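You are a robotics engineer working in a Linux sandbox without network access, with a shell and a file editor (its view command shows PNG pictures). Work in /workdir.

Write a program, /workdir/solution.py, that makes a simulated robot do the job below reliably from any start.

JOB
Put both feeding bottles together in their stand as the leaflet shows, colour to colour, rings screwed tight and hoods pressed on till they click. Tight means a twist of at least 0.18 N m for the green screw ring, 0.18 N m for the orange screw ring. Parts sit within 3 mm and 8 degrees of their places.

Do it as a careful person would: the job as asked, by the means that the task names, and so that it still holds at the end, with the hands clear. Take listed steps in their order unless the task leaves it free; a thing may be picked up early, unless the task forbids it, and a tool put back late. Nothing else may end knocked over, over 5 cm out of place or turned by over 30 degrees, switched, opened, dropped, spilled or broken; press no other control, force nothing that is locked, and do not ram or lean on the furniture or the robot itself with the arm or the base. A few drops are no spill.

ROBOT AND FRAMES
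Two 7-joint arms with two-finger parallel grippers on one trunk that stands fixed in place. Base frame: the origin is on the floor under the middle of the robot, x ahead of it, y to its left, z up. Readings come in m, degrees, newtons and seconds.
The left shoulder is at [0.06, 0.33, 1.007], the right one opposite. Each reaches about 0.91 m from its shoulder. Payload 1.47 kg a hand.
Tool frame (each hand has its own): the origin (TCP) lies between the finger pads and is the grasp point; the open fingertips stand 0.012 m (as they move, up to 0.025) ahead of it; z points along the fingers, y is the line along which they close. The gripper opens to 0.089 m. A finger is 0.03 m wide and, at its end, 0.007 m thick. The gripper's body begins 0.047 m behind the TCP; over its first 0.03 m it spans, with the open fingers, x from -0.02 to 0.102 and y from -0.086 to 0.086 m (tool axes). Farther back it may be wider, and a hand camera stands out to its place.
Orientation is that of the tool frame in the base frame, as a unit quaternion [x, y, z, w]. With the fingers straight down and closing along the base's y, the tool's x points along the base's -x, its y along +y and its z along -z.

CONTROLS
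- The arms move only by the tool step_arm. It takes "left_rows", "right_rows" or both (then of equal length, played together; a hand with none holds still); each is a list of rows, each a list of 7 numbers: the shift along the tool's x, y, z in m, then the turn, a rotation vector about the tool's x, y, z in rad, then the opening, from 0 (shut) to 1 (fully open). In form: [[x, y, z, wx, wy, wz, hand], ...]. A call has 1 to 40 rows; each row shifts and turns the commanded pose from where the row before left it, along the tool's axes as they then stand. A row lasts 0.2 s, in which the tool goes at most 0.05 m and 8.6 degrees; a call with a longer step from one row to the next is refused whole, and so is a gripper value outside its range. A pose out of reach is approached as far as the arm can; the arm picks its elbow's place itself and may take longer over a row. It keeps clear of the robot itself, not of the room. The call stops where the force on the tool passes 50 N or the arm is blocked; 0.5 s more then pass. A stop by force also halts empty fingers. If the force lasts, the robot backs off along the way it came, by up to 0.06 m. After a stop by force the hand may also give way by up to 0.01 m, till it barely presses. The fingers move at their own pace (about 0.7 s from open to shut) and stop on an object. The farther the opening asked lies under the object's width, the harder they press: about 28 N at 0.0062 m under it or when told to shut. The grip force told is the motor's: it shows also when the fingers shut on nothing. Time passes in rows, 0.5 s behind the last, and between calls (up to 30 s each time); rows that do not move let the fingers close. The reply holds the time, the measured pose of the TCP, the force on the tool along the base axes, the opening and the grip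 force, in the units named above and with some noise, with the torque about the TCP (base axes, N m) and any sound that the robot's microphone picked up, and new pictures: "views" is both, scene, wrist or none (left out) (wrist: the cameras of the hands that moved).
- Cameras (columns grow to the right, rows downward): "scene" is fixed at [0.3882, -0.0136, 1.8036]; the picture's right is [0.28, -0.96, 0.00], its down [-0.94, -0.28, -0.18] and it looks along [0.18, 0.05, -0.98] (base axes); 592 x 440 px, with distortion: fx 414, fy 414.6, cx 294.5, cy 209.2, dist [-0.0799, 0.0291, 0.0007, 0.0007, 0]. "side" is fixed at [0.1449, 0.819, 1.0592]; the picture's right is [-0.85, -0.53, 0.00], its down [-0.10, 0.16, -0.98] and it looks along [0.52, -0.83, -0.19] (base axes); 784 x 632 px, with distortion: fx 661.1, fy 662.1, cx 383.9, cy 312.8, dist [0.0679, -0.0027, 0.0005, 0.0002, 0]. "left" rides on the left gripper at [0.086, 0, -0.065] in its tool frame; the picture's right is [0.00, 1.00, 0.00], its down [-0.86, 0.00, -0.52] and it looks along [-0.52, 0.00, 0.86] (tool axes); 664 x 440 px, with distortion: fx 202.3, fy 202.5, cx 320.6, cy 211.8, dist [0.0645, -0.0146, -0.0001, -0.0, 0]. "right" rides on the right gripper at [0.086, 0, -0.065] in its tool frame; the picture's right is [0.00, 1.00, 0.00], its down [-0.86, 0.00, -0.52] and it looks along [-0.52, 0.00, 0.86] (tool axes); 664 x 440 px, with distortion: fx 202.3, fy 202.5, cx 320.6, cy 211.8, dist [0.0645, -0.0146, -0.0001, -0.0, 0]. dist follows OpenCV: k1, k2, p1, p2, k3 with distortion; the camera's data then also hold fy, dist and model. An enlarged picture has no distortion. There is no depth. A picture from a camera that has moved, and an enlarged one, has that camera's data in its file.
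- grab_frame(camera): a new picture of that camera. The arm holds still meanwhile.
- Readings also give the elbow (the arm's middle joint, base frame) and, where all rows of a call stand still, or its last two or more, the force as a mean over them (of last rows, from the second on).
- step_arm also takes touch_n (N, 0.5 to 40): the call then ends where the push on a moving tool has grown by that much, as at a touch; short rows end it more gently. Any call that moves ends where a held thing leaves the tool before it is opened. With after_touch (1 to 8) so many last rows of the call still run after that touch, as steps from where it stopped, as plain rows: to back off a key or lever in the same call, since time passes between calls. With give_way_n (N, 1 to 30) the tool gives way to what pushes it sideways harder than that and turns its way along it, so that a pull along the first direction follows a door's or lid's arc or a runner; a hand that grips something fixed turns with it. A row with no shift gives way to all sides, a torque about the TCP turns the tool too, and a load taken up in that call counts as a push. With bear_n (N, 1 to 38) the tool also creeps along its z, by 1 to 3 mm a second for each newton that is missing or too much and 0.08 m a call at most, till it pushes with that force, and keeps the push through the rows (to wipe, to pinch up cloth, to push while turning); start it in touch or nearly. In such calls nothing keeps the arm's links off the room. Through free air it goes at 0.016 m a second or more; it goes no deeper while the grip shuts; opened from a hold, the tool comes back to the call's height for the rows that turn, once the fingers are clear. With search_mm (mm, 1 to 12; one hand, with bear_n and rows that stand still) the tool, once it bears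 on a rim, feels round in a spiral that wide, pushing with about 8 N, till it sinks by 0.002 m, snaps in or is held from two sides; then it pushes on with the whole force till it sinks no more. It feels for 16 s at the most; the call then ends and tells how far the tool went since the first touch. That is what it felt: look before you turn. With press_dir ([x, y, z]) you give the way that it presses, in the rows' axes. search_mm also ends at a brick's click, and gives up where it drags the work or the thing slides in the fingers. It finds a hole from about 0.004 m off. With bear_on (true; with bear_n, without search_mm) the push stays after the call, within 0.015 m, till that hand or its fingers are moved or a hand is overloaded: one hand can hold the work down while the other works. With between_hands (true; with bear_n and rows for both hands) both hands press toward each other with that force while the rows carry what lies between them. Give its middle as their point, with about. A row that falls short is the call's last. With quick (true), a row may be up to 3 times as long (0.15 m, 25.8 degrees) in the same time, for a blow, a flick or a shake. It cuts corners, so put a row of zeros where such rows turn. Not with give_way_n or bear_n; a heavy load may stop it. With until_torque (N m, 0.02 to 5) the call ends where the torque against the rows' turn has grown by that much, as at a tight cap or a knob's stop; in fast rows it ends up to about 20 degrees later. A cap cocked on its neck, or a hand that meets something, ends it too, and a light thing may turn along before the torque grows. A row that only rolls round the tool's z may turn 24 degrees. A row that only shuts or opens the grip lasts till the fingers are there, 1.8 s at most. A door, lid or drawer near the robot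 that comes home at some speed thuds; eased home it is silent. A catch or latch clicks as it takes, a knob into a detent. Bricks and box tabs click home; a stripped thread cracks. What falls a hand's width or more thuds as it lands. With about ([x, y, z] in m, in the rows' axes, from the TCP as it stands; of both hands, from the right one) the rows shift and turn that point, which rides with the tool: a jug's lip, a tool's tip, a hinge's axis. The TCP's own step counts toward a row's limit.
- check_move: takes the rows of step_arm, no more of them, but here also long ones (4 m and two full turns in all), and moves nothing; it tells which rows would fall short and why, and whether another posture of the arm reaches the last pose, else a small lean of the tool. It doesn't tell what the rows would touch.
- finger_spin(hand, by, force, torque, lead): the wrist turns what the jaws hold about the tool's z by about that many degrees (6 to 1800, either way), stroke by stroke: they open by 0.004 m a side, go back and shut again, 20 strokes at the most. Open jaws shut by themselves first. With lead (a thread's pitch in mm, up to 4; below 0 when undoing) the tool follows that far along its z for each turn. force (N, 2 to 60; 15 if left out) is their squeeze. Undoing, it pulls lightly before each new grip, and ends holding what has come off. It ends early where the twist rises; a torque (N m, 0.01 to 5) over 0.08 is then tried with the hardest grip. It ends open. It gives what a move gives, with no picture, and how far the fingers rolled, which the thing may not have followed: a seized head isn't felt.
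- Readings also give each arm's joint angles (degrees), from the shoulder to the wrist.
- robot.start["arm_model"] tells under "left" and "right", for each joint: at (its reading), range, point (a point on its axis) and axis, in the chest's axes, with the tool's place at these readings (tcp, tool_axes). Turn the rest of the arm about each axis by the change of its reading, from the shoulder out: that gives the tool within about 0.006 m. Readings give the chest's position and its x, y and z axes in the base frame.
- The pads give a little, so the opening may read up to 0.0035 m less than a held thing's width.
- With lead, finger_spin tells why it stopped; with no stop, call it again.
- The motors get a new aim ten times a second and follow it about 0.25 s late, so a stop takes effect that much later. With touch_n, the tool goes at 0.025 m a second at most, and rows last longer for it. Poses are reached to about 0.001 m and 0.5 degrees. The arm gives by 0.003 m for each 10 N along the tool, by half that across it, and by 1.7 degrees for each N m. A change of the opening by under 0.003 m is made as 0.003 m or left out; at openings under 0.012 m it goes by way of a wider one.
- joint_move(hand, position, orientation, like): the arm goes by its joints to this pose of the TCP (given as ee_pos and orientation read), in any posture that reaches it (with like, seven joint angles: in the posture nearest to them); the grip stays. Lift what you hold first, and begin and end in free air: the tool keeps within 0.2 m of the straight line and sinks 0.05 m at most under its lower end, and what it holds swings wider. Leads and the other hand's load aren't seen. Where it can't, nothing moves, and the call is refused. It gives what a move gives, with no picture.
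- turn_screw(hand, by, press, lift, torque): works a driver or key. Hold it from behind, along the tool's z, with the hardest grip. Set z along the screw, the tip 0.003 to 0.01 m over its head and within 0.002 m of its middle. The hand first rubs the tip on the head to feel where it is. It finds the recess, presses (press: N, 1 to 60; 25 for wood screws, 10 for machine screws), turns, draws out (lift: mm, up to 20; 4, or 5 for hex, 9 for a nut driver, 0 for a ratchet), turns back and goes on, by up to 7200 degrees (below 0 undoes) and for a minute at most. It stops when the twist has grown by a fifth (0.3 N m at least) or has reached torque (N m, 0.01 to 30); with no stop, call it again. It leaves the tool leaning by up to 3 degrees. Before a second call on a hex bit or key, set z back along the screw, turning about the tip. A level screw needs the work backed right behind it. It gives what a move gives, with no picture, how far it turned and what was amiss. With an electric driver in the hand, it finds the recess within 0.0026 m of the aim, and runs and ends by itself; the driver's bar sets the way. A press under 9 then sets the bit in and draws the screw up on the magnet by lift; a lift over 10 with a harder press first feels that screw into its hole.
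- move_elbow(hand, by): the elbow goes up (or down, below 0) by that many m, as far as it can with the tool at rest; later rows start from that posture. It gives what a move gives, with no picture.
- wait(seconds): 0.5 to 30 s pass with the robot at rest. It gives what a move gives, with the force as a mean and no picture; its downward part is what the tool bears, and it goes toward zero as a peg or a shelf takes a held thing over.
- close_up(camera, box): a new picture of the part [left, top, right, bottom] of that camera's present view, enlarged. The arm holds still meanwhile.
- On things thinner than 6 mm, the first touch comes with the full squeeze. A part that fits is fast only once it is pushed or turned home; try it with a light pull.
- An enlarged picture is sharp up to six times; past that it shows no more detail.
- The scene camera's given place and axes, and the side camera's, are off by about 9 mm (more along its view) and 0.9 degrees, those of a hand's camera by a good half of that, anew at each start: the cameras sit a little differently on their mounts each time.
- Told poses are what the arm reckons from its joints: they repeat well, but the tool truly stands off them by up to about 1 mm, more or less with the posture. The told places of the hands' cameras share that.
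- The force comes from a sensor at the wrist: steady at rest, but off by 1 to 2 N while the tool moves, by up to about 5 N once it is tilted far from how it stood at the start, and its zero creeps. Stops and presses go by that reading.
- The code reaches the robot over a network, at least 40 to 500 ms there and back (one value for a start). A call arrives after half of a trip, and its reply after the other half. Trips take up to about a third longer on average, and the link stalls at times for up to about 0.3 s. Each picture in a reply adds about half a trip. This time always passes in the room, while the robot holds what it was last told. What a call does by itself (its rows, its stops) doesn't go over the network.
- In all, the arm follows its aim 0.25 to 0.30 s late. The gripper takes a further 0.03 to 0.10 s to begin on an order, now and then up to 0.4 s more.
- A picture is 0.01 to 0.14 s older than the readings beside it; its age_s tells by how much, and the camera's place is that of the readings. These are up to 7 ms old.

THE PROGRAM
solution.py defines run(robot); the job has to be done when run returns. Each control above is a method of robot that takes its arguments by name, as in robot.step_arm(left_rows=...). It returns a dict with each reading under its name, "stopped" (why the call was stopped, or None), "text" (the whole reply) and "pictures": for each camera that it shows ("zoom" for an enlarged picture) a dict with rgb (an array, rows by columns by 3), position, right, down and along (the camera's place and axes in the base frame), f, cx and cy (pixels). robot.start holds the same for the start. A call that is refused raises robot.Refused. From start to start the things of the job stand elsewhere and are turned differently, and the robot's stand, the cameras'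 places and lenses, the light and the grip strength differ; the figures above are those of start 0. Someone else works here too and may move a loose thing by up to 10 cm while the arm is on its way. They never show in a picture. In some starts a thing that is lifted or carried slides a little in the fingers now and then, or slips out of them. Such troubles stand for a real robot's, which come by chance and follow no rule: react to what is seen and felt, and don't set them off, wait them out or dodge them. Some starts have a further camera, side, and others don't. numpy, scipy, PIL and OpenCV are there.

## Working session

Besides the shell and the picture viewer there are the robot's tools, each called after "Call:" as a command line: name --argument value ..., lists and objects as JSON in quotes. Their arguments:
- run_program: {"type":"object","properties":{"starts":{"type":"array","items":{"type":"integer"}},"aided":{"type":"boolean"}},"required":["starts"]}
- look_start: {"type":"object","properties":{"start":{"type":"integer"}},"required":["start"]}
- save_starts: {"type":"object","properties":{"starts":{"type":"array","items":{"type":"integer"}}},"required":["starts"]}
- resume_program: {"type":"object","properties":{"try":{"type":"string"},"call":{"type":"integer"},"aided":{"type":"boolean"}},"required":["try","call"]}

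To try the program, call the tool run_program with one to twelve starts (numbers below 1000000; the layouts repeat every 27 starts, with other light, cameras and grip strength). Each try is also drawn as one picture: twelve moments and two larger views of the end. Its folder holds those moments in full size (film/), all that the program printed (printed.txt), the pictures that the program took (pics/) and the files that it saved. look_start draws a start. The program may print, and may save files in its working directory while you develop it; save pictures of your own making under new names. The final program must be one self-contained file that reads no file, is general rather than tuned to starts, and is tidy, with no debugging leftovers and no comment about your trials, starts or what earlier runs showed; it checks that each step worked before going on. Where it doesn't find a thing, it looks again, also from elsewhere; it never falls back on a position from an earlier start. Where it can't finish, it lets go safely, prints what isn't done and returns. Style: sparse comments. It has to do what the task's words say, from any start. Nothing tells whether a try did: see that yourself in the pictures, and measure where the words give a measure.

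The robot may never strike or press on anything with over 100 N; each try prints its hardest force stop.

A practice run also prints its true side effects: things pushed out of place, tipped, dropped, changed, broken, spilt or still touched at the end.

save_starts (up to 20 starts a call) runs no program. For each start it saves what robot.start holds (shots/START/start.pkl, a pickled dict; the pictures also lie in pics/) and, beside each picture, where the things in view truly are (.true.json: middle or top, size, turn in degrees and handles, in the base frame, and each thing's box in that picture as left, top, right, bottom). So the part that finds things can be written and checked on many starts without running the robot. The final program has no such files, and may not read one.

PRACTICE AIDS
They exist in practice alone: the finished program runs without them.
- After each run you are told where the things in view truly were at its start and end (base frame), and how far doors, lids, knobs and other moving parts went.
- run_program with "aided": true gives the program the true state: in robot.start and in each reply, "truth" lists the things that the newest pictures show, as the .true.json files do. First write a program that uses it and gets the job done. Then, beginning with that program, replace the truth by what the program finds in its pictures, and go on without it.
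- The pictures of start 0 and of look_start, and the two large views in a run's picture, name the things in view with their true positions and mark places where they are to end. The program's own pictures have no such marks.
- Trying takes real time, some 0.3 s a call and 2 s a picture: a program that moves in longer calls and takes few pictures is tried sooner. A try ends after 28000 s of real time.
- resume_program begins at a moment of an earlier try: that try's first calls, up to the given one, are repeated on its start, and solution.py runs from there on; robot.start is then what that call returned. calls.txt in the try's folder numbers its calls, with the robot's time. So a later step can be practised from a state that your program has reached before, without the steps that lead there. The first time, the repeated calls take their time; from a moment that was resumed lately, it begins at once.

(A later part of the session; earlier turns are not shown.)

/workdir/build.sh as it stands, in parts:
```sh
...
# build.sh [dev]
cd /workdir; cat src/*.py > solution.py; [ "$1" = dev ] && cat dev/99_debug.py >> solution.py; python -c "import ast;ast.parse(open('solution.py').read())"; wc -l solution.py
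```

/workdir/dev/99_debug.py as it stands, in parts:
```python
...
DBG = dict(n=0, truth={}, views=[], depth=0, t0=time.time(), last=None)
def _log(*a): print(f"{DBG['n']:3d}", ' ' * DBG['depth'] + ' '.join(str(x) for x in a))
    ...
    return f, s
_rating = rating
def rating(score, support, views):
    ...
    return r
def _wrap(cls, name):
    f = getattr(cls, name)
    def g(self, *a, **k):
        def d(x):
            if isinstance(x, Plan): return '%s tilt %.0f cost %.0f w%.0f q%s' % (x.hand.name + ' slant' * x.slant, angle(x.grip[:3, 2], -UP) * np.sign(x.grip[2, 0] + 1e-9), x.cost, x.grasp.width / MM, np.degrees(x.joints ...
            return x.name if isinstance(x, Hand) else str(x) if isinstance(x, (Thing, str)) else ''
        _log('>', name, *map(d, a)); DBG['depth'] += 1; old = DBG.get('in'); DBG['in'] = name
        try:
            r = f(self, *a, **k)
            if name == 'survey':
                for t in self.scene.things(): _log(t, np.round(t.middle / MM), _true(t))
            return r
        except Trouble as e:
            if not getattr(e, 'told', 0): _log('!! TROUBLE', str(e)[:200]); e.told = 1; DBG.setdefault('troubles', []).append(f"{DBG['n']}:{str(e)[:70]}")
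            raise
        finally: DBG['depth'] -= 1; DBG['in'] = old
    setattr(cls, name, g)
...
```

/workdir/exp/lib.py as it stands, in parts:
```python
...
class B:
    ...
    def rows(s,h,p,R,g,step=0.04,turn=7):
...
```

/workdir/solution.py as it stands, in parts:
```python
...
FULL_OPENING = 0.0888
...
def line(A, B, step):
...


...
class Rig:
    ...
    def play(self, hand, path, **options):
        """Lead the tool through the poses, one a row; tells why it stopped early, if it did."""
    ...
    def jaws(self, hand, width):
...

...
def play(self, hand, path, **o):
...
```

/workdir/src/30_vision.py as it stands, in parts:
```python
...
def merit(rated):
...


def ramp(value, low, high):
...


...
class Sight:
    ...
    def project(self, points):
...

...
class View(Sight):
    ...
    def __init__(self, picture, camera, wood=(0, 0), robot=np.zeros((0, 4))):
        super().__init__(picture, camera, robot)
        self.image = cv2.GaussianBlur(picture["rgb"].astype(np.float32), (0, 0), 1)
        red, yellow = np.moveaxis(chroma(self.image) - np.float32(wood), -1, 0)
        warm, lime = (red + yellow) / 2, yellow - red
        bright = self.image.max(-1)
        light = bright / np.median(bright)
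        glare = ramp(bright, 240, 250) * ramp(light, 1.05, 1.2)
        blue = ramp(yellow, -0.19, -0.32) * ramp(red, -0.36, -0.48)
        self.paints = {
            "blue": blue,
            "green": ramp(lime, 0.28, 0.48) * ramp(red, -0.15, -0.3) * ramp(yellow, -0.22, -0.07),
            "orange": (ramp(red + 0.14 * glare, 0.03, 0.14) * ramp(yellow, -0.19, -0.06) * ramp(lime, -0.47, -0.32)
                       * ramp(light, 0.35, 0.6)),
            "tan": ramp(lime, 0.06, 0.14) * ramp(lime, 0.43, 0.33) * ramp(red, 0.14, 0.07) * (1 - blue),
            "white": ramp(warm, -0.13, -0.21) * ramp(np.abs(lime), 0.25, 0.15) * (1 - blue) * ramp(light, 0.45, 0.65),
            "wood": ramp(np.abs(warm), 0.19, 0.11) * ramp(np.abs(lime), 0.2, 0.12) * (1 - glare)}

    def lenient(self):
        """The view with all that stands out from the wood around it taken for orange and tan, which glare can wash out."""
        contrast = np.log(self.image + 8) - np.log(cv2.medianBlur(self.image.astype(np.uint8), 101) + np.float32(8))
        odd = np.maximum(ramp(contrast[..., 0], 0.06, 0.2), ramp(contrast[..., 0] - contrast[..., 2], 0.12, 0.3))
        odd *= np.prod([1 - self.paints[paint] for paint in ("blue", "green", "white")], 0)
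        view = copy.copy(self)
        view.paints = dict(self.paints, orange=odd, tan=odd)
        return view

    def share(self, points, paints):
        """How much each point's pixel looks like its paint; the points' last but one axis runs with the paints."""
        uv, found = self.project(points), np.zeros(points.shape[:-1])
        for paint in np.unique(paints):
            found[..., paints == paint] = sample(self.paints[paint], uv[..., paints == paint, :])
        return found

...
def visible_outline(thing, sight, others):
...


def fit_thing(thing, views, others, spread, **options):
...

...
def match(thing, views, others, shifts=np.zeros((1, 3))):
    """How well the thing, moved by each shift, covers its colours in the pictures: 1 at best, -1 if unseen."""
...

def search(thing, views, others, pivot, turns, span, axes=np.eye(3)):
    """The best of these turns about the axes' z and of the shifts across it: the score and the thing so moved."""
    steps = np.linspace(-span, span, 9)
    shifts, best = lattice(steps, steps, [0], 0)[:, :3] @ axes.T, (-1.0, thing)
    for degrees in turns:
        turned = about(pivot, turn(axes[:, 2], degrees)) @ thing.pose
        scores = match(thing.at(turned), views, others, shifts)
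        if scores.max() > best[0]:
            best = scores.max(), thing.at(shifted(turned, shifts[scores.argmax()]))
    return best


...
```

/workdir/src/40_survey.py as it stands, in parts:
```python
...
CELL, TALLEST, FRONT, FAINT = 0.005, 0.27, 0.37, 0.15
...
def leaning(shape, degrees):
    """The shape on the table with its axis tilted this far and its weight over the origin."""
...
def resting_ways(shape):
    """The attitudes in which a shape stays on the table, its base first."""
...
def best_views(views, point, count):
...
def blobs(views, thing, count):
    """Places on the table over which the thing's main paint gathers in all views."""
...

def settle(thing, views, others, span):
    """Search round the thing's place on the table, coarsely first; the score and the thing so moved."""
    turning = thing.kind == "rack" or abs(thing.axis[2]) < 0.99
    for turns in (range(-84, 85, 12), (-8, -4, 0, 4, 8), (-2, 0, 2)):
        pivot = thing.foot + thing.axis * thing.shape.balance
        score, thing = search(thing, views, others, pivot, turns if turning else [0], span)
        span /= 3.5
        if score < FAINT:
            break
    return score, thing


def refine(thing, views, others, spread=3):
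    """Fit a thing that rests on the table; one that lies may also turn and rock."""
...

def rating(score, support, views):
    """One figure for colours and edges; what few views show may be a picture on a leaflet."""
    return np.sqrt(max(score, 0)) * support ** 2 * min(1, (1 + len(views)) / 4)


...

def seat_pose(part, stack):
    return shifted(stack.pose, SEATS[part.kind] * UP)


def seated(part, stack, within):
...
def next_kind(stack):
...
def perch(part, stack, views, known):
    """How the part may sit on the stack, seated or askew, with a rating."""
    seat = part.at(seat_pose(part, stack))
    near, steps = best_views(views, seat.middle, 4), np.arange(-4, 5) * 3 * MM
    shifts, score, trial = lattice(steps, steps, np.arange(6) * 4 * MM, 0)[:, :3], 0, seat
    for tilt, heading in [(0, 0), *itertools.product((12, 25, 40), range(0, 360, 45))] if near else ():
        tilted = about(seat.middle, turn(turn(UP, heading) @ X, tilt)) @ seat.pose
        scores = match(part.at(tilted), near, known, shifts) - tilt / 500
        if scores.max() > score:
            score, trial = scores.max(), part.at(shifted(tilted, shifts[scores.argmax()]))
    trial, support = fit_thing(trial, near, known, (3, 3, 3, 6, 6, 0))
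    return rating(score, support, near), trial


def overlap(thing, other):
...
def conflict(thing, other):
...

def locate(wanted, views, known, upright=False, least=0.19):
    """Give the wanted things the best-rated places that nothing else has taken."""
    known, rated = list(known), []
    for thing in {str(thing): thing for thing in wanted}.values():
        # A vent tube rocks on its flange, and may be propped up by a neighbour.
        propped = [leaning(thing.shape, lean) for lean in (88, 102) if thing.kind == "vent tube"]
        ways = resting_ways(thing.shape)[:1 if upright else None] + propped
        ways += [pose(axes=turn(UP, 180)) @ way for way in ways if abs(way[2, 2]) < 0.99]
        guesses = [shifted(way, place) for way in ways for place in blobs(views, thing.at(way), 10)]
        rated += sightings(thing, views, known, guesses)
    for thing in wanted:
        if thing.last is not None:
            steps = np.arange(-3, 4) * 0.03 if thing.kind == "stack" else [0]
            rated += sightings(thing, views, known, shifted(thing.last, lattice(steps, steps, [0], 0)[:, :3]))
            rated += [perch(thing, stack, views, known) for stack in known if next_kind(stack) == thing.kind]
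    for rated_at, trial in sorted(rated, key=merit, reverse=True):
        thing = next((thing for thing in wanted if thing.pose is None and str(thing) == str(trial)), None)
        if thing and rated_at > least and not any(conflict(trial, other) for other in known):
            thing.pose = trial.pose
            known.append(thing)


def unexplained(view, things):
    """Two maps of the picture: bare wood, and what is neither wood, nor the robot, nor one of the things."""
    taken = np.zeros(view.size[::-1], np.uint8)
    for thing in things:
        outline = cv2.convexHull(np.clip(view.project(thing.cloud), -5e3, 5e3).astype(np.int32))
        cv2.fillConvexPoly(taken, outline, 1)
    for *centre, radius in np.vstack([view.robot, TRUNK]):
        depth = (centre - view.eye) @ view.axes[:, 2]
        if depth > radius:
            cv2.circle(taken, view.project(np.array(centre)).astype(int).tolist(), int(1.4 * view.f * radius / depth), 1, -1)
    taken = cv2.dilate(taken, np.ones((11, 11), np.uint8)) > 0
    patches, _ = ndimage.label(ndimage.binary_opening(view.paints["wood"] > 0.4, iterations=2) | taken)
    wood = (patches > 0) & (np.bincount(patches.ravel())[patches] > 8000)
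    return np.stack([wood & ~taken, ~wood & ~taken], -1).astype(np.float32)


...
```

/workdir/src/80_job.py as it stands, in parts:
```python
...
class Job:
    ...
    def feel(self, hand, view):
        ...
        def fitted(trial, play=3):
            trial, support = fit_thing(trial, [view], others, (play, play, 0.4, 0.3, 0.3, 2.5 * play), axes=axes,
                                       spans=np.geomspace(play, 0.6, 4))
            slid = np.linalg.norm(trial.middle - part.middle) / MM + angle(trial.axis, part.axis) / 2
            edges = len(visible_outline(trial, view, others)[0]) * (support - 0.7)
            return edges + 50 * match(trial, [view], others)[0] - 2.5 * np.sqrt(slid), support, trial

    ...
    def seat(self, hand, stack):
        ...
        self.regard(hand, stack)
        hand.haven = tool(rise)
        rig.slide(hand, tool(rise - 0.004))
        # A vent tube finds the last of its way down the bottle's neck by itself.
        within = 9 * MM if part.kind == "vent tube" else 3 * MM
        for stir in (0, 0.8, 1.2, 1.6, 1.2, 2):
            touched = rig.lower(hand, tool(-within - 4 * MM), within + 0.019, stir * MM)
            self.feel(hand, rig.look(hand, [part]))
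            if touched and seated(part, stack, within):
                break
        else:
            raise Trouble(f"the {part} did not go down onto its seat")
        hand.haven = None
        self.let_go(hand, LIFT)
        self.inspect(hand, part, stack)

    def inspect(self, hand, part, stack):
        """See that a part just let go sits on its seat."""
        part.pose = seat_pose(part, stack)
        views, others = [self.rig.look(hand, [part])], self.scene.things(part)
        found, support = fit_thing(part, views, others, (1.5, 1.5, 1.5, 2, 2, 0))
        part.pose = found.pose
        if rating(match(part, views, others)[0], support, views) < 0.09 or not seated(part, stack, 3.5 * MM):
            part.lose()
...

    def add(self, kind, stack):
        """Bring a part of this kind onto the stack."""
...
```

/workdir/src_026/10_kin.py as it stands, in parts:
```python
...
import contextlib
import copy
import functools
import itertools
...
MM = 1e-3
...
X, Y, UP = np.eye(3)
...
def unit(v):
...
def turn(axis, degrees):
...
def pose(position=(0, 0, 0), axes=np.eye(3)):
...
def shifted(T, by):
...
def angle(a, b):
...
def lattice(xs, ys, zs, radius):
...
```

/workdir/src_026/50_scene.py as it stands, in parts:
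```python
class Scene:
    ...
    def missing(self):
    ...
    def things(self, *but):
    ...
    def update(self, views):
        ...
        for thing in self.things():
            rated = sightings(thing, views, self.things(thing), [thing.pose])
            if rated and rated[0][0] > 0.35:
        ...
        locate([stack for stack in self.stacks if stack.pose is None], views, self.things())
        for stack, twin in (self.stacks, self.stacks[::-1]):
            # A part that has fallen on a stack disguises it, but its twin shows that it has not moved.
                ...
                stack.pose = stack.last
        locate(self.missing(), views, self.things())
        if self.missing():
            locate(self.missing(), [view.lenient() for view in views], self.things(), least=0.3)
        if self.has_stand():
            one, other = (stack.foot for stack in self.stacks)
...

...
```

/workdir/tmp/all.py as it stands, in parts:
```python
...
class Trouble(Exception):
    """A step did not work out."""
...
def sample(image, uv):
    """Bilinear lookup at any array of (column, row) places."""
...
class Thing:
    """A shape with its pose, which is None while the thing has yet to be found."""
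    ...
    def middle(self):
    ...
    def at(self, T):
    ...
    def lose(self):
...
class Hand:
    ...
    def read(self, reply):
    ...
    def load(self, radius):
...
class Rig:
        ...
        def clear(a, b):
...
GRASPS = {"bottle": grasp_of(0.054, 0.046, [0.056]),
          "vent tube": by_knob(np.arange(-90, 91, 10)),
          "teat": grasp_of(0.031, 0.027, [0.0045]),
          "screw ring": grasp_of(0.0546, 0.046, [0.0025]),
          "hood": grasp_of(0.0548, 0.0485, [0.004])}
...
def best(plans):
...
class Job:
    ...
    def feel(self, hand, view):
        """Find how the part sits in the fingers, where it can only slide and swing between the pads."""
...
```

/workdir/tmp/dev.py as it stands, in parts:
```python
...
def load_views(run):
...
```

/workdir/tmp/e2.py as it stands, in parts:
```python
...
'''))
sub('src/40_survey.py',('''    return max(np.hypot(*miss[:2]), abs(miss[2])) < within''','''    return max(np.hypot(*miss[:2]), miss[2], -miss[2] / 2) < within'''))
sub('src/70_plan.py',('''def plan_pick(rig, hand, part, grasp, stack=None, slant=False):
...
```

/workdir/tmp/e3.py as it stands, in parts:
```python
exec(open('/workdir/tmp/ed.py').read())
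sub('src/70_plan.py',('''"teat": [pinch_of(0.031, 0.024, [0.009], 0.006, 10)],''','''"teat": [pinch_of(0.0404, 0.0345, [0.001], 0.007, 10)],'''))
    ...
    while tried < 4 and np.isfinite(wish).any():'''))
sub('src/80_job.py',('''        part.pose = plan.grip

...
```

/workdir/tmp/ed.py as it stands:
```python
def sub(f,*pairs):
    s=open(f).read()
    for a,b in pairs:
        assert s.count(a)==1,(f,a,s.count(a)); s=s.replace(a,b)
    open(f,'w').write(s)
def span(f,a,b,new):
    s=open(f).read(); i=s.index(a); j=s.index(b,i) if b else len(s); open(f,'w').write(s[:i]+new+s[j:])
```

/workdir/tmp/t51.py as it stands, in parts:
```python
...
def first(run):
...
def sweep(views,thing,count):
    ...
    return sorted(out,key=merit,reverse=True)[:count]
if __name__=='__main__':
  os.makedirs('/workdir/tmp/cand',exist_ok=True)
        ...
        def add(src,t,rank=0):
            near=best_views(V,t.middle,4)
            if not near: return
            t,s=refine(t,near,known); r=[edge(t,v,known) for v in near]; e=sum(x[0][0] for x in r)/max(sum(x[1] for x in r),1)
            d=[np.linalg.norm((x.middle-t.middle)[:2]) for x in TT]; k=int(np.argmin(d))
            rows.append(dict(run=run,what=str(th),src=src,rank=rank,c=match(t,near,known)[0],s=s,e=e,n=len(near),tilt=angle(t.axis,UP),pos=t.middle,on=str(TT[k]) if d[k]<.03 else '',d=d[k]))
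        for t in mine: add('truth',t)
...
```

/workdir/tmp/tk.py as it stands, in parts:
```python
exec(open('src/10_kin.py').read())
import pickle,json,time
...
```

```bash
cd /workdir && cat > tmp/t53.py <<'EOF'
import pickle,glob,numpy as np,collections
R=[x for f in sorted(glob.glob('/workdir/tmp/cand/*.pkl')) for x in pickle.load(open(f,'rb'))]
np.set_printoptions(precision=2,suppress=True,linewidth=200)
good=lambda x:x['on']==x['what'] and x['d']<.007 and x['tilt']<5
for w in sorted({x['what'] for x in R}):
    T=np.array([(x['c'],x['s'],x['e']) for x in R if x['what']==w and x['src']=='truth' and x['n']>1])
    print(w,len(T),*['%s %s'%(k,np.percentile(T[:,i],(0,3,10,50))) for i,k in enumerate('cse')])
    if w.startswith('orange') and 'bottle' not in w or 'teat' in w:
        miss=collections.Counter()
        for t in [x for x in R if x['what']==w and x['src']=='truth']:
            for src in ('sweep','blob'):
                C=[x for x in R if x['run']==t['run'] and x['what']==w and x['src']==src and good(x) and np.linalg.norm(x['pos']-t['pos'])<.01]
                if not C: miss[src]+=1; print('   missed by',src,t['run'][-3:],t['pos'][:2],'c %.2f s %.2f e %.2f'%(t['c'],t['s'],t['e']),t['n'])
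        F=[x for x in R if x['what']==w and x['src']!='truth' and not (x['on']==w and x['tilt']<5)]
        for name,G in (('free',[x for x in F if not x['on']]),('on other',[x for x in F if x['on'] and x['on']!=w and x['on']!=w.replace('orange','green')]),('own, wrong way',[x for x in F if x['on']==w])):
            G=sorted(G,key=lambda x:-x['e']*x['s']*(.3+max(x['c'],0))**.5)[:4]
            print('  ',name,*['[%s c%.2f s%.2f e%.2f n%d t%.0f %s]'%(x['run'][-3:],x['c'],x['s'],x['e'],x['n'],x['tilt'],x['on'][-8:] or x['pos'][:2]) for x in G])
EOF
python3 tmp/t53.py
```

```text
green bottle 41 c [0.53 0.6  0.65 0.77] s [0.66 0.69 0.71 0.84] e [0.71 0.75 0.78 0.83]
green hood 41 c [0.69 0.75 0.84 0.94] s [0.61 0.63 0.64 0.82] e [0.65 0.78 0.8  0.88]
green screw ring 41 c [0.68 0.72 0.79 0.88] s [0.63 0.69 0.74 0.86] e [0.72 0.85 0.86 0.92]
orange bottle 40 c [0.32 0.6  0.62 0.7 ] s [0.66 0.69 0.78 0.85] e [0.7  0.72 0.76 0.83]
orange hood 41 c [0.2  0.35 0.55 0.79] s [0.63 0.68 0.74 0.84] e [0.77 0.77 0.82 0.87]
   free [t76 c0.01 s0.64 e0.82 n1 t0 [ 0.4  -0.49]] [115 c0.01 s0.63 e0.76 n3 t0 [ 0.56 -0.53]] [108 c0.02 s0.61 e0.75 n3 t0 [ 0.56 -0.53]] [t90 c0.02 s0.63 e0.71 n2 t0 [ 0.46 -0.53]]
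   on other [130 c0.52 s0.63 e0.67 n4 t0 rew ring] [106 c-0.15 s0.73 e0.92 n4 t0 e socket] [107 c0.57 s0.56 e0.67 n4 t0 rew ring] [t79 c0.02 s0.70 e0.87 n4 t0 n socket]
   own, wrong way [t68 c0.81 s0.55 e0.57 n4 t89 nge hood] [t82 c0.67 s0.53 e0.50 n4 t92 nge hood] [114 c0.78 s0.51 e0.46 n4 t91 nge hood] [t77 c0.63 s0.50 e0.48 n4 t92 nge hood]
orange screw ring 41 c [-0.23 -0.1   0.29  0.63] s [0.59 0.65 0.74 0.83] e [0.79 0.83 0.84 0.89]
   missed by blob 111 [ 0.61 -0.09] c -0.18 s 0.79 e 0.91 4
   missed by blob 125 [ 0.53 -0.17] c -0.23 s 0.86 e 0.84 4
   missed by blob 129 [ 0.49 -0.2 ] c 0.31 s 0.85 e 0.86 4
   free [105 c0.02 s0.70 e0.66 n2 t0 [ 0.72 -0.51]] [114 c0.31 s0.63 e0.49 n3 t84 [ 0.74 -0.44]] [114 c0.02 s0.58 e0.63 n4 t0 [ 0.62 -0.51]] [116 c0.02 s0.60 e0.60 n3 t0 [ 0.67 -0.56]]
   on other [117 c0.47 s0.59 e0.52 n4 t180 nge hood] [t68 c0.44 s0.57 e0.53 n4 t180 nge hood] [127 c0.45 s0.59 e0.51 n4 t180 nge hood] [t74 c0.46 s0.55 e0.50 n4 t180 nge hood]
   own, wrong way [t68 c0.55 s0.67 e0.78 n4 t180 rew ring] [t82 c0.52 s0.70 e0.72 n4 t180 rew ring] [126 c0.47 s0.69 e0.72 n4 t180 rew ring] [t74 c0.43 s0.69 e0.72 n4 t180 rew ring]
tan teat 82 c [0.44 0.59 0.7  0.88] s [0.58 0.69 0.71 0.84] e [0.49 0.53 0.59 0.71]
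   free [t73 c0.25 s0.68 e0.57 n1 t108 [ 0.68 -0.75]] [108 c0.17 s0.64 e0.61 n2 t0 [ 0.93 -0.02]] [126 c0.34 s0.52 e0.53 n1 t108 [ 0.63 -0.76]] [129 c0.14 s0.54 e0.60 n2 t0 [0.87 0.01]]
   on other [105 c0.24 s0.60 e0.62 n4 t0 rew ring] [105 c0.24 s0.60 e0.63 n4 t0 rew ring] [t97 c0.24 s0.59 e0.63 n4 t0 rew ring] [t97 c0.24 s0.59 e0.62 n4 t0 rew ring]
   own, wrong way [115 c0.74 s0.60 e0.35 n4 t116 tan teat] [t68 c0.67 s0.55 e0.33 n4 t114 tan teat] [t68 c0.68 s0.54 e0.33 n4 t109 tan teat] [108 c0.70 s0.53 e0.31 n4 t118 tan teat]
```

```bash
cd /workdir && for f in runs/02[67]_start*/printed.txt; do grep -B1 " rating " $f | grep -v "^--" | paste - - ; done | awk '{k=""; for(i=1;i<=NF;i++){if($i=="sup"){s=$(i+1); k=$3" "$4} if($i=="score")c=$(i+1)}; print k,s,c}' | sort -k4,4n | awk '$4<0.45 || $3<0.72' | head -30
cat > tmp/e4.py <<'EOF'
exec(open('/workdir/tmp/ed.py').read())
span('src/30_vision.py','    def lenient(self):','    def share(self','''    @functools.cached_property
    def grain(self):
        """For each pixel, how clearly an edge runs through it, as a vector at twice the edge's angle."""
        across, down = (cv2.Sobel(np.log(self.image + 20), -1, *order, scale=1 / 8) for order in ((1, 0), (0, 1)))
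        grain = np.stack([np.sum(down ** 2 - across ** 2, -1), np.sum(-2 * across * down, -1)], -1)
        return grain / (np.linalg.norm(grain, axis=-1, keepdims=True) + 0.03 ** 2)

''')
sub('src/10_kin.py',('import copy\n',''))
sub('src/30_vision.py',('''def search(thing, views''','''def contour(thing, views, others, shifts=np.zeros((1, 3))):
    """How well the outline of the thing, moved by each shift, runs along edges of any colour: 1 at best."""
    scores = []
    for view in views:
        points, tangents, *_ = visible_outline(thing, view, others)
        u, v = unit(view.project(points + 0.1 * MM * unit(tangents)) - view.project(points)).T
        grain = sample(view.grain, view.project(points + shifts[:, None]))
        scores.append(grain[..., 0] * (u * u - v * v) + grain[..., 1] * 2 * u * v)
    return np.hstack(scores).sum(1) / max(np.hstack(scores).shape[1], 25)


def search(thing, views'''))
sub('src/40_survey.py',('''def settle(thing''','''def sweep(views, thing, count):
    """Places on the table at which the thing's outline shows in the nearest views, whatever the light does to its colour."""
    steps, found = np.arange(-15, 15) * 2 * MM, []
    shifts = lattice(steps, steps, [0], 0)[:, :3]
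    for place in lattice(np.arange(0.36, 0.95, 0.06), np.arange(-0.54, 0.55, 0.06), [0], 0)[:, :3]:
        near = best_views(views, thing.middle + place, 3)
        if len(near) > 1:
            scores = contour(thing.at(shifted(thing.pose, place)), near, [], shifts)
            found.append((scores.max(), place + shifts[scores.argmax()]))
    return [place for _, place in sorted(found, key=merit, reverse=True)[:count]]


def settle(thing'''))
span('src/40_survey.py','def rating(','def seat_pose(','''def rated(thing, support, views, others):
    """One figure for colours and edges, and the thing; what few views show may be a picture on a leaflet."""
    likeness = max(match(thing, views, others)[0], 0.5 * ramp(contour(thing, views, others)[0], 0.7, 0.9))
    return np.sqrt(likeness) * support ** 2 * min(1, (1 + len(views)) / 4), thing


def sightings(thing, views, known, guesses):
    """The places near the guessed poses where the thing may rest, each with a rating."""
    found = []
    for guess in map(thing.at, guesses):
        near = best_views(views, guess.middle, 4)
        if near and not any(overlap(guess, other) for other in known):
            score, settled = settle(guess, near, known, 0.018)
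            if thing.kind == "rack":
                found.append((max(score, 0) ** 4.5 * min(1, (1 + len(near)) / 4), settled))
                continue
            for trial, likely in ((settled, score > FAINT), (guess, contour(guess, near, known)[0] > 0.3)):
                if likely:
                    found.append(rated(*refine(trial, near, known), near, known))
    return found


''')
sub('src/40_survey.py',('''    """How the part may sit on the stack, seated or askew, with a rating."""''','''    """The ways in which the part may sit on the stack, seated or askew, each with a rating."""'''),
('''    shifts, score, trial = lattice(steps, steps, np.arange(6) * 4 * MM, 0)[:, :3], 0, seat
    for tilt, heading in [(0, 0), *itertools.product((12, 25, 40), range(0, 360, 45))] if near else ():''','''    if not near:
        return []
    shifts, score, askew = lattice(steps, steps, np.arange(6) * 4 * MM, 0)[:, :3], 0, seat
    for tilt, heading in [(0, 0), *itertools.product((12, 25, 40), range(0, 360, 45))]:'''),
('score, trial = scores.max(), part.at(shifted(tilted','score, askew = scores.max(), part.at(shifted(tilted'),
('''    trial, support = fit_thing(trial, near, known, (3, 3, 3, 6, 6, 0))
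    return rating(score, support, near), trial
''','''    return [rated(*fit_thing(trial, near, known, (3, 3, 3, 6, 6, 0)), near, known) for trial in (seat, askew)]
'''))
span('src/40_survey.py','def locate(','def unexplained(','''def locate(wanted, views, known, thorough=False):
    """Give the wanted things the best-rated places that nothing else has taken; if thorough, also toppled or discoloured."""
    known, found = list(known), []
    for thing in {str(thing): thing for thing in wanted}.values():
        # A vent tube rocks on its flange, and may be propped up by a neighbour.
        propped = [leaning(thing.shape, lean) for lean in (88, 102) if thing.kind == "vent tube"]
        ways = resting_ways(thing.shape)[:None if thorough else 1] + propped
        ways += [pose(axes=turn(UP, 180)) @ way for way in ways if abs(way[2, 2]) < 0.99]
        guesses = [shifted(way, place) for way in ways for place in blobs(views, thing.at(way), 10)]
        if thorough and not propped:
            guesses += [shifted(ways[0], place) for place in sweep(views, thing.at(ways[0]), 12)]
        found += sightings(thing, views, known, guesses)
    for thing in wanted:
        if thing.last is not None:
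            steps = np.arange(-3, 4) * 0.03 if thing.kind == "stack" else [0]
            found += sightings(thing, views, known, shifted(thing.last, lattice(steps, steps, [0], 0)[:, :3]))
            found += [way for stack in known if next_kind(stack) == thing.kind for way in perch(thing, stack, views, known)]
    for rating, trial in sorted(found, key=merit, reverse=True):
        thing = next((thing for thing in wanted if thing.pose is None and str(thing) == str(trial)), None)
        if thing and rating > (0.19 if thorough else 0.3) and not any(conflict(trial, other) for other in known):
            thing.pose = trial.pose
            known.append(thing)


''')
span('src/50_scene.py','            rated = sightings(thing','        for stack, twin in','''            rating, found = max(sightings(thing, views, self.things(thing), [thing.pose]), key=merit, default=(0, None))
            if rating > 0.35:
                thing.pose = found.pose
            else:
                thing.lose()
        if self.rack.pose is None:
            locate([self.rack], views, self.things())
        locate([thing for thing in self.missing() if thing.last is None], views, self.things())
        locate([stack for stack in self.stacks if stack.pose is None], views, self.things(), thorough=True)
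''')
sub('src/50_scene.py',('''        locate(self.missing(), views, self.things())
        if self.missing():
            locate(self.missing(), [view.lenient() for view in views], self.things(), least=0.3)
''','''        locate(self.missing(), views, self.things(), thorough=True)
'''))
EOF
python3 tmp/e4.py; grep -n "merit(rated)" src/*.py
```

```text
orange hood 0.80 0.15
orange hood 0.63 0.72
green hood 0.65 0.89
src/30_vision.py:8:def merit(rated):
```

```bash
cd /workdir && cat > tmp/e5.py <<'EOF'
exec(open('/workdir/tmp/ed.py').read())
sub('src/30_vision.py',('''def merit(rated):
    return rated[0]''','''def merit(entry):
    return entry[0]'''))
sub('src/40_survey.py',('if thorough and not propped:','if thorough and thing.kind not in ("rack", "vent tube"):'))
sub('src/50_scene.py',('locate([self.rack], views, self.things())','locate([self.rack], views, self.things(), thorough=True)'))
sub('src/80_job.py',('''        if rating(match(part, views, others)[0], support, views) < 0.09 or not seated(part, stack, 3.5 * MM):''',
'''        if (support < 0.75 and rated(part, support, views, others)[0] < 0.09) or not seated(part, stack, 3.5 * MM):'''),
('''            if touched and seated(part, stack, within):
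                break
''','''            if touched and seated(part, stack, within):
                break
            if angle(part.axis, UP) > 6 + 2 * within / MM:
                raise Trouble(f"the {part} has been pushed askew")
'''))
span('dev/99_debug.py','_rating = rating','def _wrap(','''_rated = rated
def rated(thing, support, views, others):
    r = _rated(thing, support, views, others)
    if DBG.get('in') == 'inspect': _log('rating %.2f' % r[0])
    return r
''')
EOF
python3 tmp/e5.py; ./build.sh dev; cp -r tmp/world*.pkl /tmp/ ; time (ls -d runs/02[5-7]_start*/views.pkl | cut -d/ -f2 | xargs -n 7 -P 2 timeout 560 python3 tmp/t28.py > tmp/t28.out 2>&1); cat tmp/t28.out
```

```text
1931 solution.py
97 12 miss [] bad [] low [] false ['blue vent tube 0.24']
05 12 miss [] bad [] low ['orange bottle 0.34', 'blue vent tube 0.29'] false []
10 12 miss [] bad [] low [] false ['blue vent tube 0.24']
06 12 miss [] bad [] low [] false []
13 12 miss [] bad [] low [] false ['blue vent tube 0.36']
07 12 miss [] bad [] low [] false ['blue vent tube 0.22']
14 12 miss [] bad [] low [] false ['green hood 0.17']
08 12 miss [] bad [] low [] false ['blue vent tube 0.18']
15 12 miss [] bad [] low [] false []
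09 12 miss [] bad [] low ['orange screw ring 0.34'] false ['blue vent tube 0.17']
16 12 miss [] bad [] low ['orange screw ring 0.35'] false []
11 12 miss [] bad [] low [] false ['blue vent tube 0.34']
18 12 miss [] bad [] low [] false ['blue vent tube 0.27']
12 12 miss [] bad [] low [] false ['blue vent tube 0.24']
19 12 miss [] bad [] low [] false ['blue vent tube 0.20']
20 12 miss [] bad [] low [] false []
27 12 miss [] bad [] low [] false ['blue vent tube 0.24']
17 12 miss [] bad [] low [] false []
28 12 miss [] bad [] low ['orange hood 0.21'] false ['blue vent tube 0.22']
21 12 miss [] bad [] low [] false ['blue vent tube 0.22', 'green hood 0.17']
24 12 miss [] bad [] low [] false ['blue vent tube 0.22']
29 12 miss [] bad [] low ['blue vent tube 0.35'] false ['blue vent tube 0.19']
30 12 miss [] bad [] low [] false []
25 12 miss [] bad [] low ['orange stack 0.29'] false []
26 12 miss [] bad [] low [] false ['blue vent tube 0.20']
31 12 miss [] bad [] low ['orange screw ring 0.29', 'green stack 0.33'] false []
real	7m21.639s
user	14m23.929s
sys	0m3.520s
```

```bash
cd /workdir && cat > tmp/t54.py <<'EOF'
exec(open('/workdir/tmp/t51.py').read().split("if __name__")[0].replace('def sweep(','def sweep0('))
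_r=rated; LOG=[]
def rated(t,s,v,o):
    r=_r(t,s,v,o); LOG.append((r[0],t,s,match(t,v,o)[0],contour(t,v,o)[0],len(v))); return r
for run in sys.argv[2:]:
    V,TT=first(run); LOG.clear(); kind,col=sys.argv[1].split(',')
    known=[t for t in TT if (t.kind,t.colour)!=(kind,col) and t.kind not in('plate','vent tube')]
    locate([Thing(kind,col)],V,known,thorough=kind!='vent tube'); seen=[]; out=[]
    for r,t,s,c,e,n in sorted(LOG,key=merit,reverse=True):
        if all(np.linalg.norm(t.middle-x)>.03 for x in seen) and r>.15:
            seen.append(t.middle); true=any(np.linalg.norm((x.middle-t.middle)[:2])<.01 for x in TT if x.kind==kind)
            out.append('%s r%.2f c%.2f s%.2f e%.2f n%d%s'%('T' if true else 'F',r,c,s,e,n,'' if true else t.middle[:2]))
    print(run[-3:],' | '.join(out),flush=True)
EOF
python3 tmp/t54.py "hood,orange" 027_start128 & python3 tmp/t54.py "vent tube,blue" 025_start105 025_start111 026_start113 026_start118 027_start129 025_start97 027_start127 027_start128; wait
```

```text
105 T r0.73 c0.91 s0.88 e0.60 n4 | T r0.29 c0.68 s0.59 e0.48 n4
111 T r0.71 c0.87 s0.87 e0.70 n4 | T r0.55 c0.89 s0.89 e0.73 n2 | F r0.30 c0.70 s0.60 e0.45 n4[0.81 0.29] | F r0.22 c0.58 s0.53 e0.34 n4[0.56 0.23]
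128 T r0.21 c0.30 s0.63 e0.73 n4
113 T r0.78 c0.93 s0.90 e0.65 n4 | T r0.67 c0.87 s0.85 e0.57 n4 | F r0.36 c0.67 s0.66 e0.28 n4[0.71 0.23]
118 T r0.62 c0.86 s0.82 e0.62 n4 | T r0.60 c0.78 s0.82 e0.65 n4 | F r0.26 c0.69 s0.56 e0.22 n4[0.73 0.15]
129 T r0.68 c0.84 s0.86 e0.69 n4 | T r0.35 c0.82 s0.62 e0.63 n4 | F r0.19 c0.59 s0.50 e0.34 n4[0.48 0.27] | F r0.16 c0.62 s0.45 e0.36 n4[0.76 0.07]
t97 T r0.64 c0.91 s0.82 e0.72 n4 | T r0.49 c0.89 s0.72 e0.48 n4 | F r0.25 c0.63 s0.56 e0.36 n4[ 0.78 -0.23]
127 T r0.69 c0.91 s0.85 e0.67 n3 | T r0.64 c0.85 s0.83 e0.52 n4 | F r0.24 c0.64 s0.55 e0.39 n4[0.81 0.21] | F r0.22 c0.58 s0.54 e0.26 n4[0.67 0.27]
128 T r0.76 c0.87 s0.90 e0.73 n4 | T r0.59 c0.82 s0.81 e0.63 n4 | F r0.22 c0.58 s0.54 e0.31 n4[0.62 0.09] | F r0.20 c0.59 s0.51 e0.28 n4[0.63 0.23]
```

```bash
cd /workdir && cat > tmp/e6.py <<'EOF'
exec(open('/workdir/tmp/ed.py').read())
sub('src/30_vision.py',('''* (1 - glare)}
''','''* (1 - glare)}
        # Sunlight and gloss can make an orange part look tan, white or wooden, but not garish.
        self.paints["garish"] = 1 - np.minimum(sum(self.paints[paint] for paint in ("orange", "tan", "white", "wood")) + glare, 1)
'''))
sub('src/40_survey.py',('''    likeness = max(match(thing, views, others)[0], 0.5 * ramp(contour(thing, views, others)[0], 0.7, 0.9))
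    return np.sqrt(likeness) * support ** 2 * min(1, (1 + len(views)) / 4), thing
''','''    edges, likeness = contour(thing, views, others)[0], match(thing, views, others)[0]
    if edges > 0.65 and likeness < 0.5:
        garish = match(Thing(thing.kind, "garish", thing.pose, thing.shape), views, others)[0]
        likeness = max(likeness, 0.5 * ramp(edges, 0.65, 0.85) * ramp(garish, 0.45, 0.25))
    return np.sqrt(max(likeness, 0)) * support ** 2 * ramp(edges, 0, 0.55) * min(1, (1 + len(views)) / 4), thing
'''),('(0.19 if thorough','(0.17 if thorough'))
EOF
python3 tmp/e6.py; sed -i "s/out.append('%s r%.2f c%.2f/out.append('g%.2f '%match(Thing(kind,'garish',t.pose),best_views(V,t.middle,4),known)[0]+'%s r%.2f c%.2f/; s/and r>.15/and (r>.13 or e>.7)/" tmp/t54.py
(python3 tmp/t54.py "hood,orange" 027_start128 026_start115 025_start108 023_start76 024_start90 025_start105 025_start111 026_start116 023_start66 & python3 tmp/t54.py "screw ring,orange" 025_start105 025_start111 027_start125 027_start129 026_start114 026_start116 027_start131 025_start109; wait) | sort
```

```text
105 g-0.01 T r0.42 c0.72 s0.70 e0.85 n4
105 g0.02 T r0.80 c0.87 s0.93 e0.91 n4
108 g0.02 T r0.64 c0.90 s0.82 e0.86 n4 | g0.16 F r0.19 c0.02 s0.61 e0.75 n3[ 0.56 -0.53]
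109 g-0.04 T r0.40 c0.33 s0.76 e0.85 n4
111 g-0.10 T r0.45 c-0.18 s0.79 e0.91 n4
111 g0.02 T r0.71 c0.59 s0.96 e0.92 n4
114 g-0.04 T r0.64 c0.78 s0.85 e0.89 n4 | g0.02 F r0.22 c0.31 s0.65 e0.51 n3[ 0.74 -0.43] | g0.01 F r0.20 c0.41 s0.65 e0.53 n2[ 0.73 -0.58]
115 g0.02 T r0.70 c0.73 s0.91 e0.89 n4 | g0.18 F r0.21 c0.01 s0.63 e0.76 n3[ 0.56 -0.53]
116 g-0.08 T r0.46 c0.26 s0.81 e0.86 n4
116 g0.02 T r0.50 c0.39 s0.89 e0.80 n4
125 g-0.11 T r0.51 c-0.23 s0.86 e0.84 n4
128 g0.02 T r0.21 c0.30 s0.63 e0.73 n4
129 g-0.03 T r0.52 c0.31 s0.85 e0.86 n4
131 g-0.08 T r0.29 c0.59 s0.62 e0.84 n4
t66 g0.02 T r0.48 c0.34 s0.84 e0.84 n4
t76 g0.02 T r0.72 c0.74 s0.92 e0.88 n4 | g0.17 F r0.13 c0.01 s0.64 e0.82 n1[ 0.4  -0.49]
t90 g0.02 T r0.75 c0.75 s0.93 e0.88 n4 | g0.09 F r0.11 c0.02 s0.63 e0.71 n2[ 0.46 -0.53]
```

```bash
cd /workdir && cat > tmp/e7.py <<'EOF'
exec(open('/workdir/tmp/ed.py').read())
span('src/40_survey.py','    edges, likeness = contour(','def sightings(','''    edges = contour(thing, views, others)[0]
    garish = np.mean([sample(view.paints["garish"], view.project(thing.cloud)) for view in views])
    likeness = max(match(thing, views, others)[0], 0.5 * ramp(edges, 0.65, 0.85) * ramp(garish, 0.6, 0.4))
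    return np.sqrt(likeness) * support ** 2 * ramp(edges, 0, 0.55) * min(1, (1 + len(views)) / 4), thing


''')
sub('src/40_survey.py',('(0.17 if thorough','(0.18 if thorough'))
EOF
python3 tmp/e7.py; sed -i "s/match(Thing(kind,'garish',t.pose),best_views(V,t.middle,4),known)\[0\]/np.mean([sample(v.paints['garish'],v.project(t.cloud)) for v in best_views(V,t.middle,4)])/" tmp/t54.py
(python3 tmp/t54.py "hood,orange" 027_start128 026_start115 025_start108 023_start76 024_start90  & python3 tmp/t54.py "screw ring,orange" 025_start111 027_start125 027_start129 026_start114 026_start116 ; wait) | sort
```

```text
108 g0.00 T r0.64 c0.90 s0.82 e0.86 n4 | g0.32 F r0.19 c0.02 s0.61 e0.75 n3[ 0.56 -0.53]
111 g0.01 T r0.45 c-0.18 s0.79 e0.91 n4
114 g0.04 T r0.64 c0.78 s0.85 e0.89 n4 | g0.02 F r0.22 c0.31 s0.65 e0.51 n3[ 0.74 -0.43] | g0.02 F r0.20 c0.41 s0.65 e0.53 n2[ 0.73 -0.58]
115 g0.00 T r0.70 c0.73 s0.91 e0.89 n4 | g0.25 F r0.21 c0.01 s0.63 e0.76 n3[ 0.56 -0.53]
116 g0.03 T r0.46 c0.26 s0.81 e0.86 n4
125 g0.02 T r0.51 c-0.23 s0.86 e0.84 n4
128 g0.00 T r0.21 c0.30 s0.63 e0.73 n4
129 g0.01 T r0.52 c0.31 s0.85 e0.86 n4
t76 g0.00 T r0.72 c0.74 s0.92 e0.88 n4 | g0.19 F r0.13 c0.01 s0.64 e0.82 n1[ 0.4  -0.49]
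t90 g0.00 T r0.75 c0.75 s0.93 e0.88 n4 | g0.11 F r0.11 c0.02 s0.63 e0.71 n2[ 0.46 -0.53]
```

```bash
cd /workdir && sed -i 's/ramp(garish, 0.6, 0.4)/ramp(garish, 0.2, 0.06)/' src/40_survey.py && cat > tmp/t55.py <<'EOF'
# in-hand candidate fits with features -> tmp/hand/RUN.pkl (only views in which the wide search ran)
exec(open('/workdir/tmp/dev.py').read())
import types,re
os.makedirs('/workdir/tmp/hand',exist_ok=True)
for run in sys.argv[1:]:
  cnt=collections.Counter(int(l.split()[0]) for l in open(f'/workdir/runs/{run}/printed.txt') if re.match(r'\s*\d+\s+fit ',l)); rows=[]
  for e in load_views(run).values():
    t=e['held']
    if not t or cnt[e['n']]<6: continue
    name={'bottle':t.colour+' feeding bottle','teat':'teat','vent tube':'vent tube'}.get(t.kind,str(t)); C=[x for x in e['truth'] if x['name']==name]
    if not C: continue
    x=min(C,key=lambda x:np.linalg.norm(x['centre']-t.middle))
    if np.linalg.norm(x['centre']-t.middle)>.04: continue
    v=e['make'](); others=[o for o in e['T'] if o is not t]; t0=t.at(t.pose)
    hand=types.SimpleNamespace(grips=lambda g:True,grasp=GRASPS[t.kind],held=t,pose=e['tool'],opening=e['opening']); job=Job.__new__(Job); job.scene=types.SimpleNamespace(things=lambda *b:others)
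    _f=fit_thing; S=[]
    def fit_thing(*a,**k):
        f,s=_f(*a,**k); S.append((len(visible_outline(f,v,others)[0]),s,match(f,[v],others)[0],contour(f,[v],others)[0],np.linalg.norm(f.middle-t0.middle)/MM+angle(f.axis,t0.axis)/2,
              np.linalg.norm(f.middle-x['centre'])/MM if t.kind!='vent tube' or x['tilt']<10 else 0,abs(angle(f.axis,UP)-x['tilt']))); return f,s
    try: job.feel(hand,v)
    except Trouble: pass
    fit_thing=_f; rows.append((run[-3:],e['n'],t.kind,np.array(S)))
  pickle.dump(rows,open(f'/workdir/tmp/hand/{run}.pkl','wb')); print(run,len(rows),flush=True)
EOF
time (ls -d runs/02[67]_start*/views.pkl | cut -d/ -f2 | xargs -n 9 -P 2 timeout 560 python3 tmp/t55.py | tr '\n' ' ')
```

```text
027_start121 1 027_start124 1 027_start125 4 026_start110 4 027_start126 5 027_start127 1 026_start113 6 026_start114 2 026_start115 4 026_start116 2 027_start128 14 027_start129 3 027_start130 3 026_start118 6 026_start119 0 026_start120 2 027_start117 2 027_start131 5 
real	1m16.958s
user	2m25.958s
sys	0m1.854s
```

```bash
cd /workdir && cat > tmp/t56.py <<'EOF'
import pickle,glob,numpy as np
R=[x for f in sorted(glob.glob('/workdir/tmp/hand/*.pkl')) for x in pickle.load(open(f,'rb')) if not(x[0]=='128' and x[1]>300) and len(x[3])>2]
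np.set_printoptions(precision=2,suppress=True,linewidth=200)
M={'now':lambda n,s,c,e,d:n*(s-.7)+50*c-2.5*np.sqrt(d),
   '+e':lambda n,s,c,e,d:n*(s-.7)+50*c+30*e-2.5*np.sqrt(d),
   'c25':lambda n,s,c,e,d:n*(s-.7)+25*c-2.5*np.sqrt(d),
   'c25+e':lambda n,s,c,e,d:n*(s-.7)+25*c+30*e-2.5*np.sqrt(d),
   's.8':lambda n,s,c,e,d:n*(s-.8)+40*c-3*np.sqrt(d),
   's':lambda n,s,c,e,d:60*s+40*c+20*e-3*np.sqrt(d),
   's2':lambda n,s,c,e,d:np.sqrt(60*n)*(s-.7)+40*c+20*e-3*np.sqrt(d)}
print(len(R))
for k,m in M.items():
    bad=[];tot=0
    for run,n,kind,S in R:
        loss=S[:,5]+S[:,6]/2; i=np.argmax(m(*S[:,:5].T)); tot+=loss[i]-loss.min()
        if loss[i]>loss.min()+3: bad.append('%s:%d%s %.0f'%(run,n,kind[0],loss[i]))
    print(k,'%.0f'%tot,bad)
print([x[3] for x in R if x[0]=='125'][0])
EOF
python3 tmp/t56.py
```

```text
51
now 64 ['110:99b 10', '114:166v 8', '120:262t 6', '125:196t 6', '125:198t 6', '125:200t 10', '125:202t 7', '126:203t 5', '130:168v 9']
+e 34 ['110:99b 10', '114:166v 8', '126:203t 5']
c25 53 ['110:99b 10', '114:166v 8', '120:262t 6', '125:196t 6', '125:198t 6', '125:200t 10', '125:202t 7']
c25+e 26 ['110:99b 10']
s.8 63 ['110:99b 10', '114:166v 8', '120:262t 6', '125:196t 6', '125:198t 6', '125:200t 10', '125:202t 7', '126:203t 5', '130:168v 9']
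s 37 ['125:198t 6', '126:203t 10', '130:168v 9']
s2 24 ['125:198t 6', '126:203t 5']
[[44.    0.84  0.86  0.6   0.63  3.77  4.35]
 [46.    0.87  0.87  0.75  4.85  0.94  1.9 ]
 [47.    0.84  0.87  0.7   5.87  0.79  0.45]
 [83.    0.62  0.73  0.34 31.08  9.97 29.93]
 [47.    0.81  0.87  0.64  4.88  2.05  0.56]
 [51.    0.69  0.9   0.5   4.22  7.53  4.87]
 [88.    0.72  0.49  0.46 43.64 21.52 31.16]
 [91.    0.71  0.45  0.32 44.14 23.27 28.58]
 [80.    0.66  0.77  0.46 43.55 15.24 45.79]
 [85.    0.51  0.55  0.33 49.06 22.19 40.73]
 [55.    0.82  0.75  0.33 22.02  5.87 21.86]]
```

```bash
cd /workdir && cat > tmp/e8.py <<'EOF'
exec(open('/workdir/tmp/ed.py').read())
sub('src/80_job.py',('''            return edges + 50 * match(trial, [view], others)[0] - 2.5 * np.sqrt(slid), support, trial''',
'''            likeness = match(trial, [view], others)[0] + contour(trial, [view], others)[0]
            return edges + 30 * likeness - 2.5 * np.sqrt(slid), support, trial'''))
EOF
python3 tmp/e8.py; cat build.sh; cat > dev/drop.txt <<'EOF'

_pick = Job.pick
DROPPED = set()
def pick(self, plan, part):
    _pick(self, plan, part)
    if part.kind not in DROPPED and part.kind in DROPS:
        DROPPED.add(part.kind); rig, hand = self.rig, plan.hand; _log('### DROP', part)
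        held, hand.held = hand.held, None
        k = int(abs(hand.pose[0, 3]) * 1e4) % 3
        goal = hand.aim @ pose(axes=turn(Y, (-35, 45, 35)[k]) @ turn(X, (20, 0, -25)[k]))
        rig.play(hand, line(hand.aim, goal, .02)); back = hand.aim
        rig.jaws(hand, FULL_OPENING); rig.jaws(hand, plan.grasp.order); hand.held = held
Job.pick = pick
DROPS = ('bottle', 'vent tube', 'teat', 'screw ring', 'hood')
EOF
./build.sh dev; cat dev/drop.txt >> solution.py; python3 -c "import ast;ast.parse(open('solution.py').read())"
```

```text
#!/bin/bash
# build.sh [dev]
cd /workdir; cat src/*.py > solution.py; [ "$1" = dev ] && cat dev/99_debug.py >> solution.py; python -c "import ast;ast.parse(open('solution.py').read())"; wc -l solution.py
1936 solution.py
```

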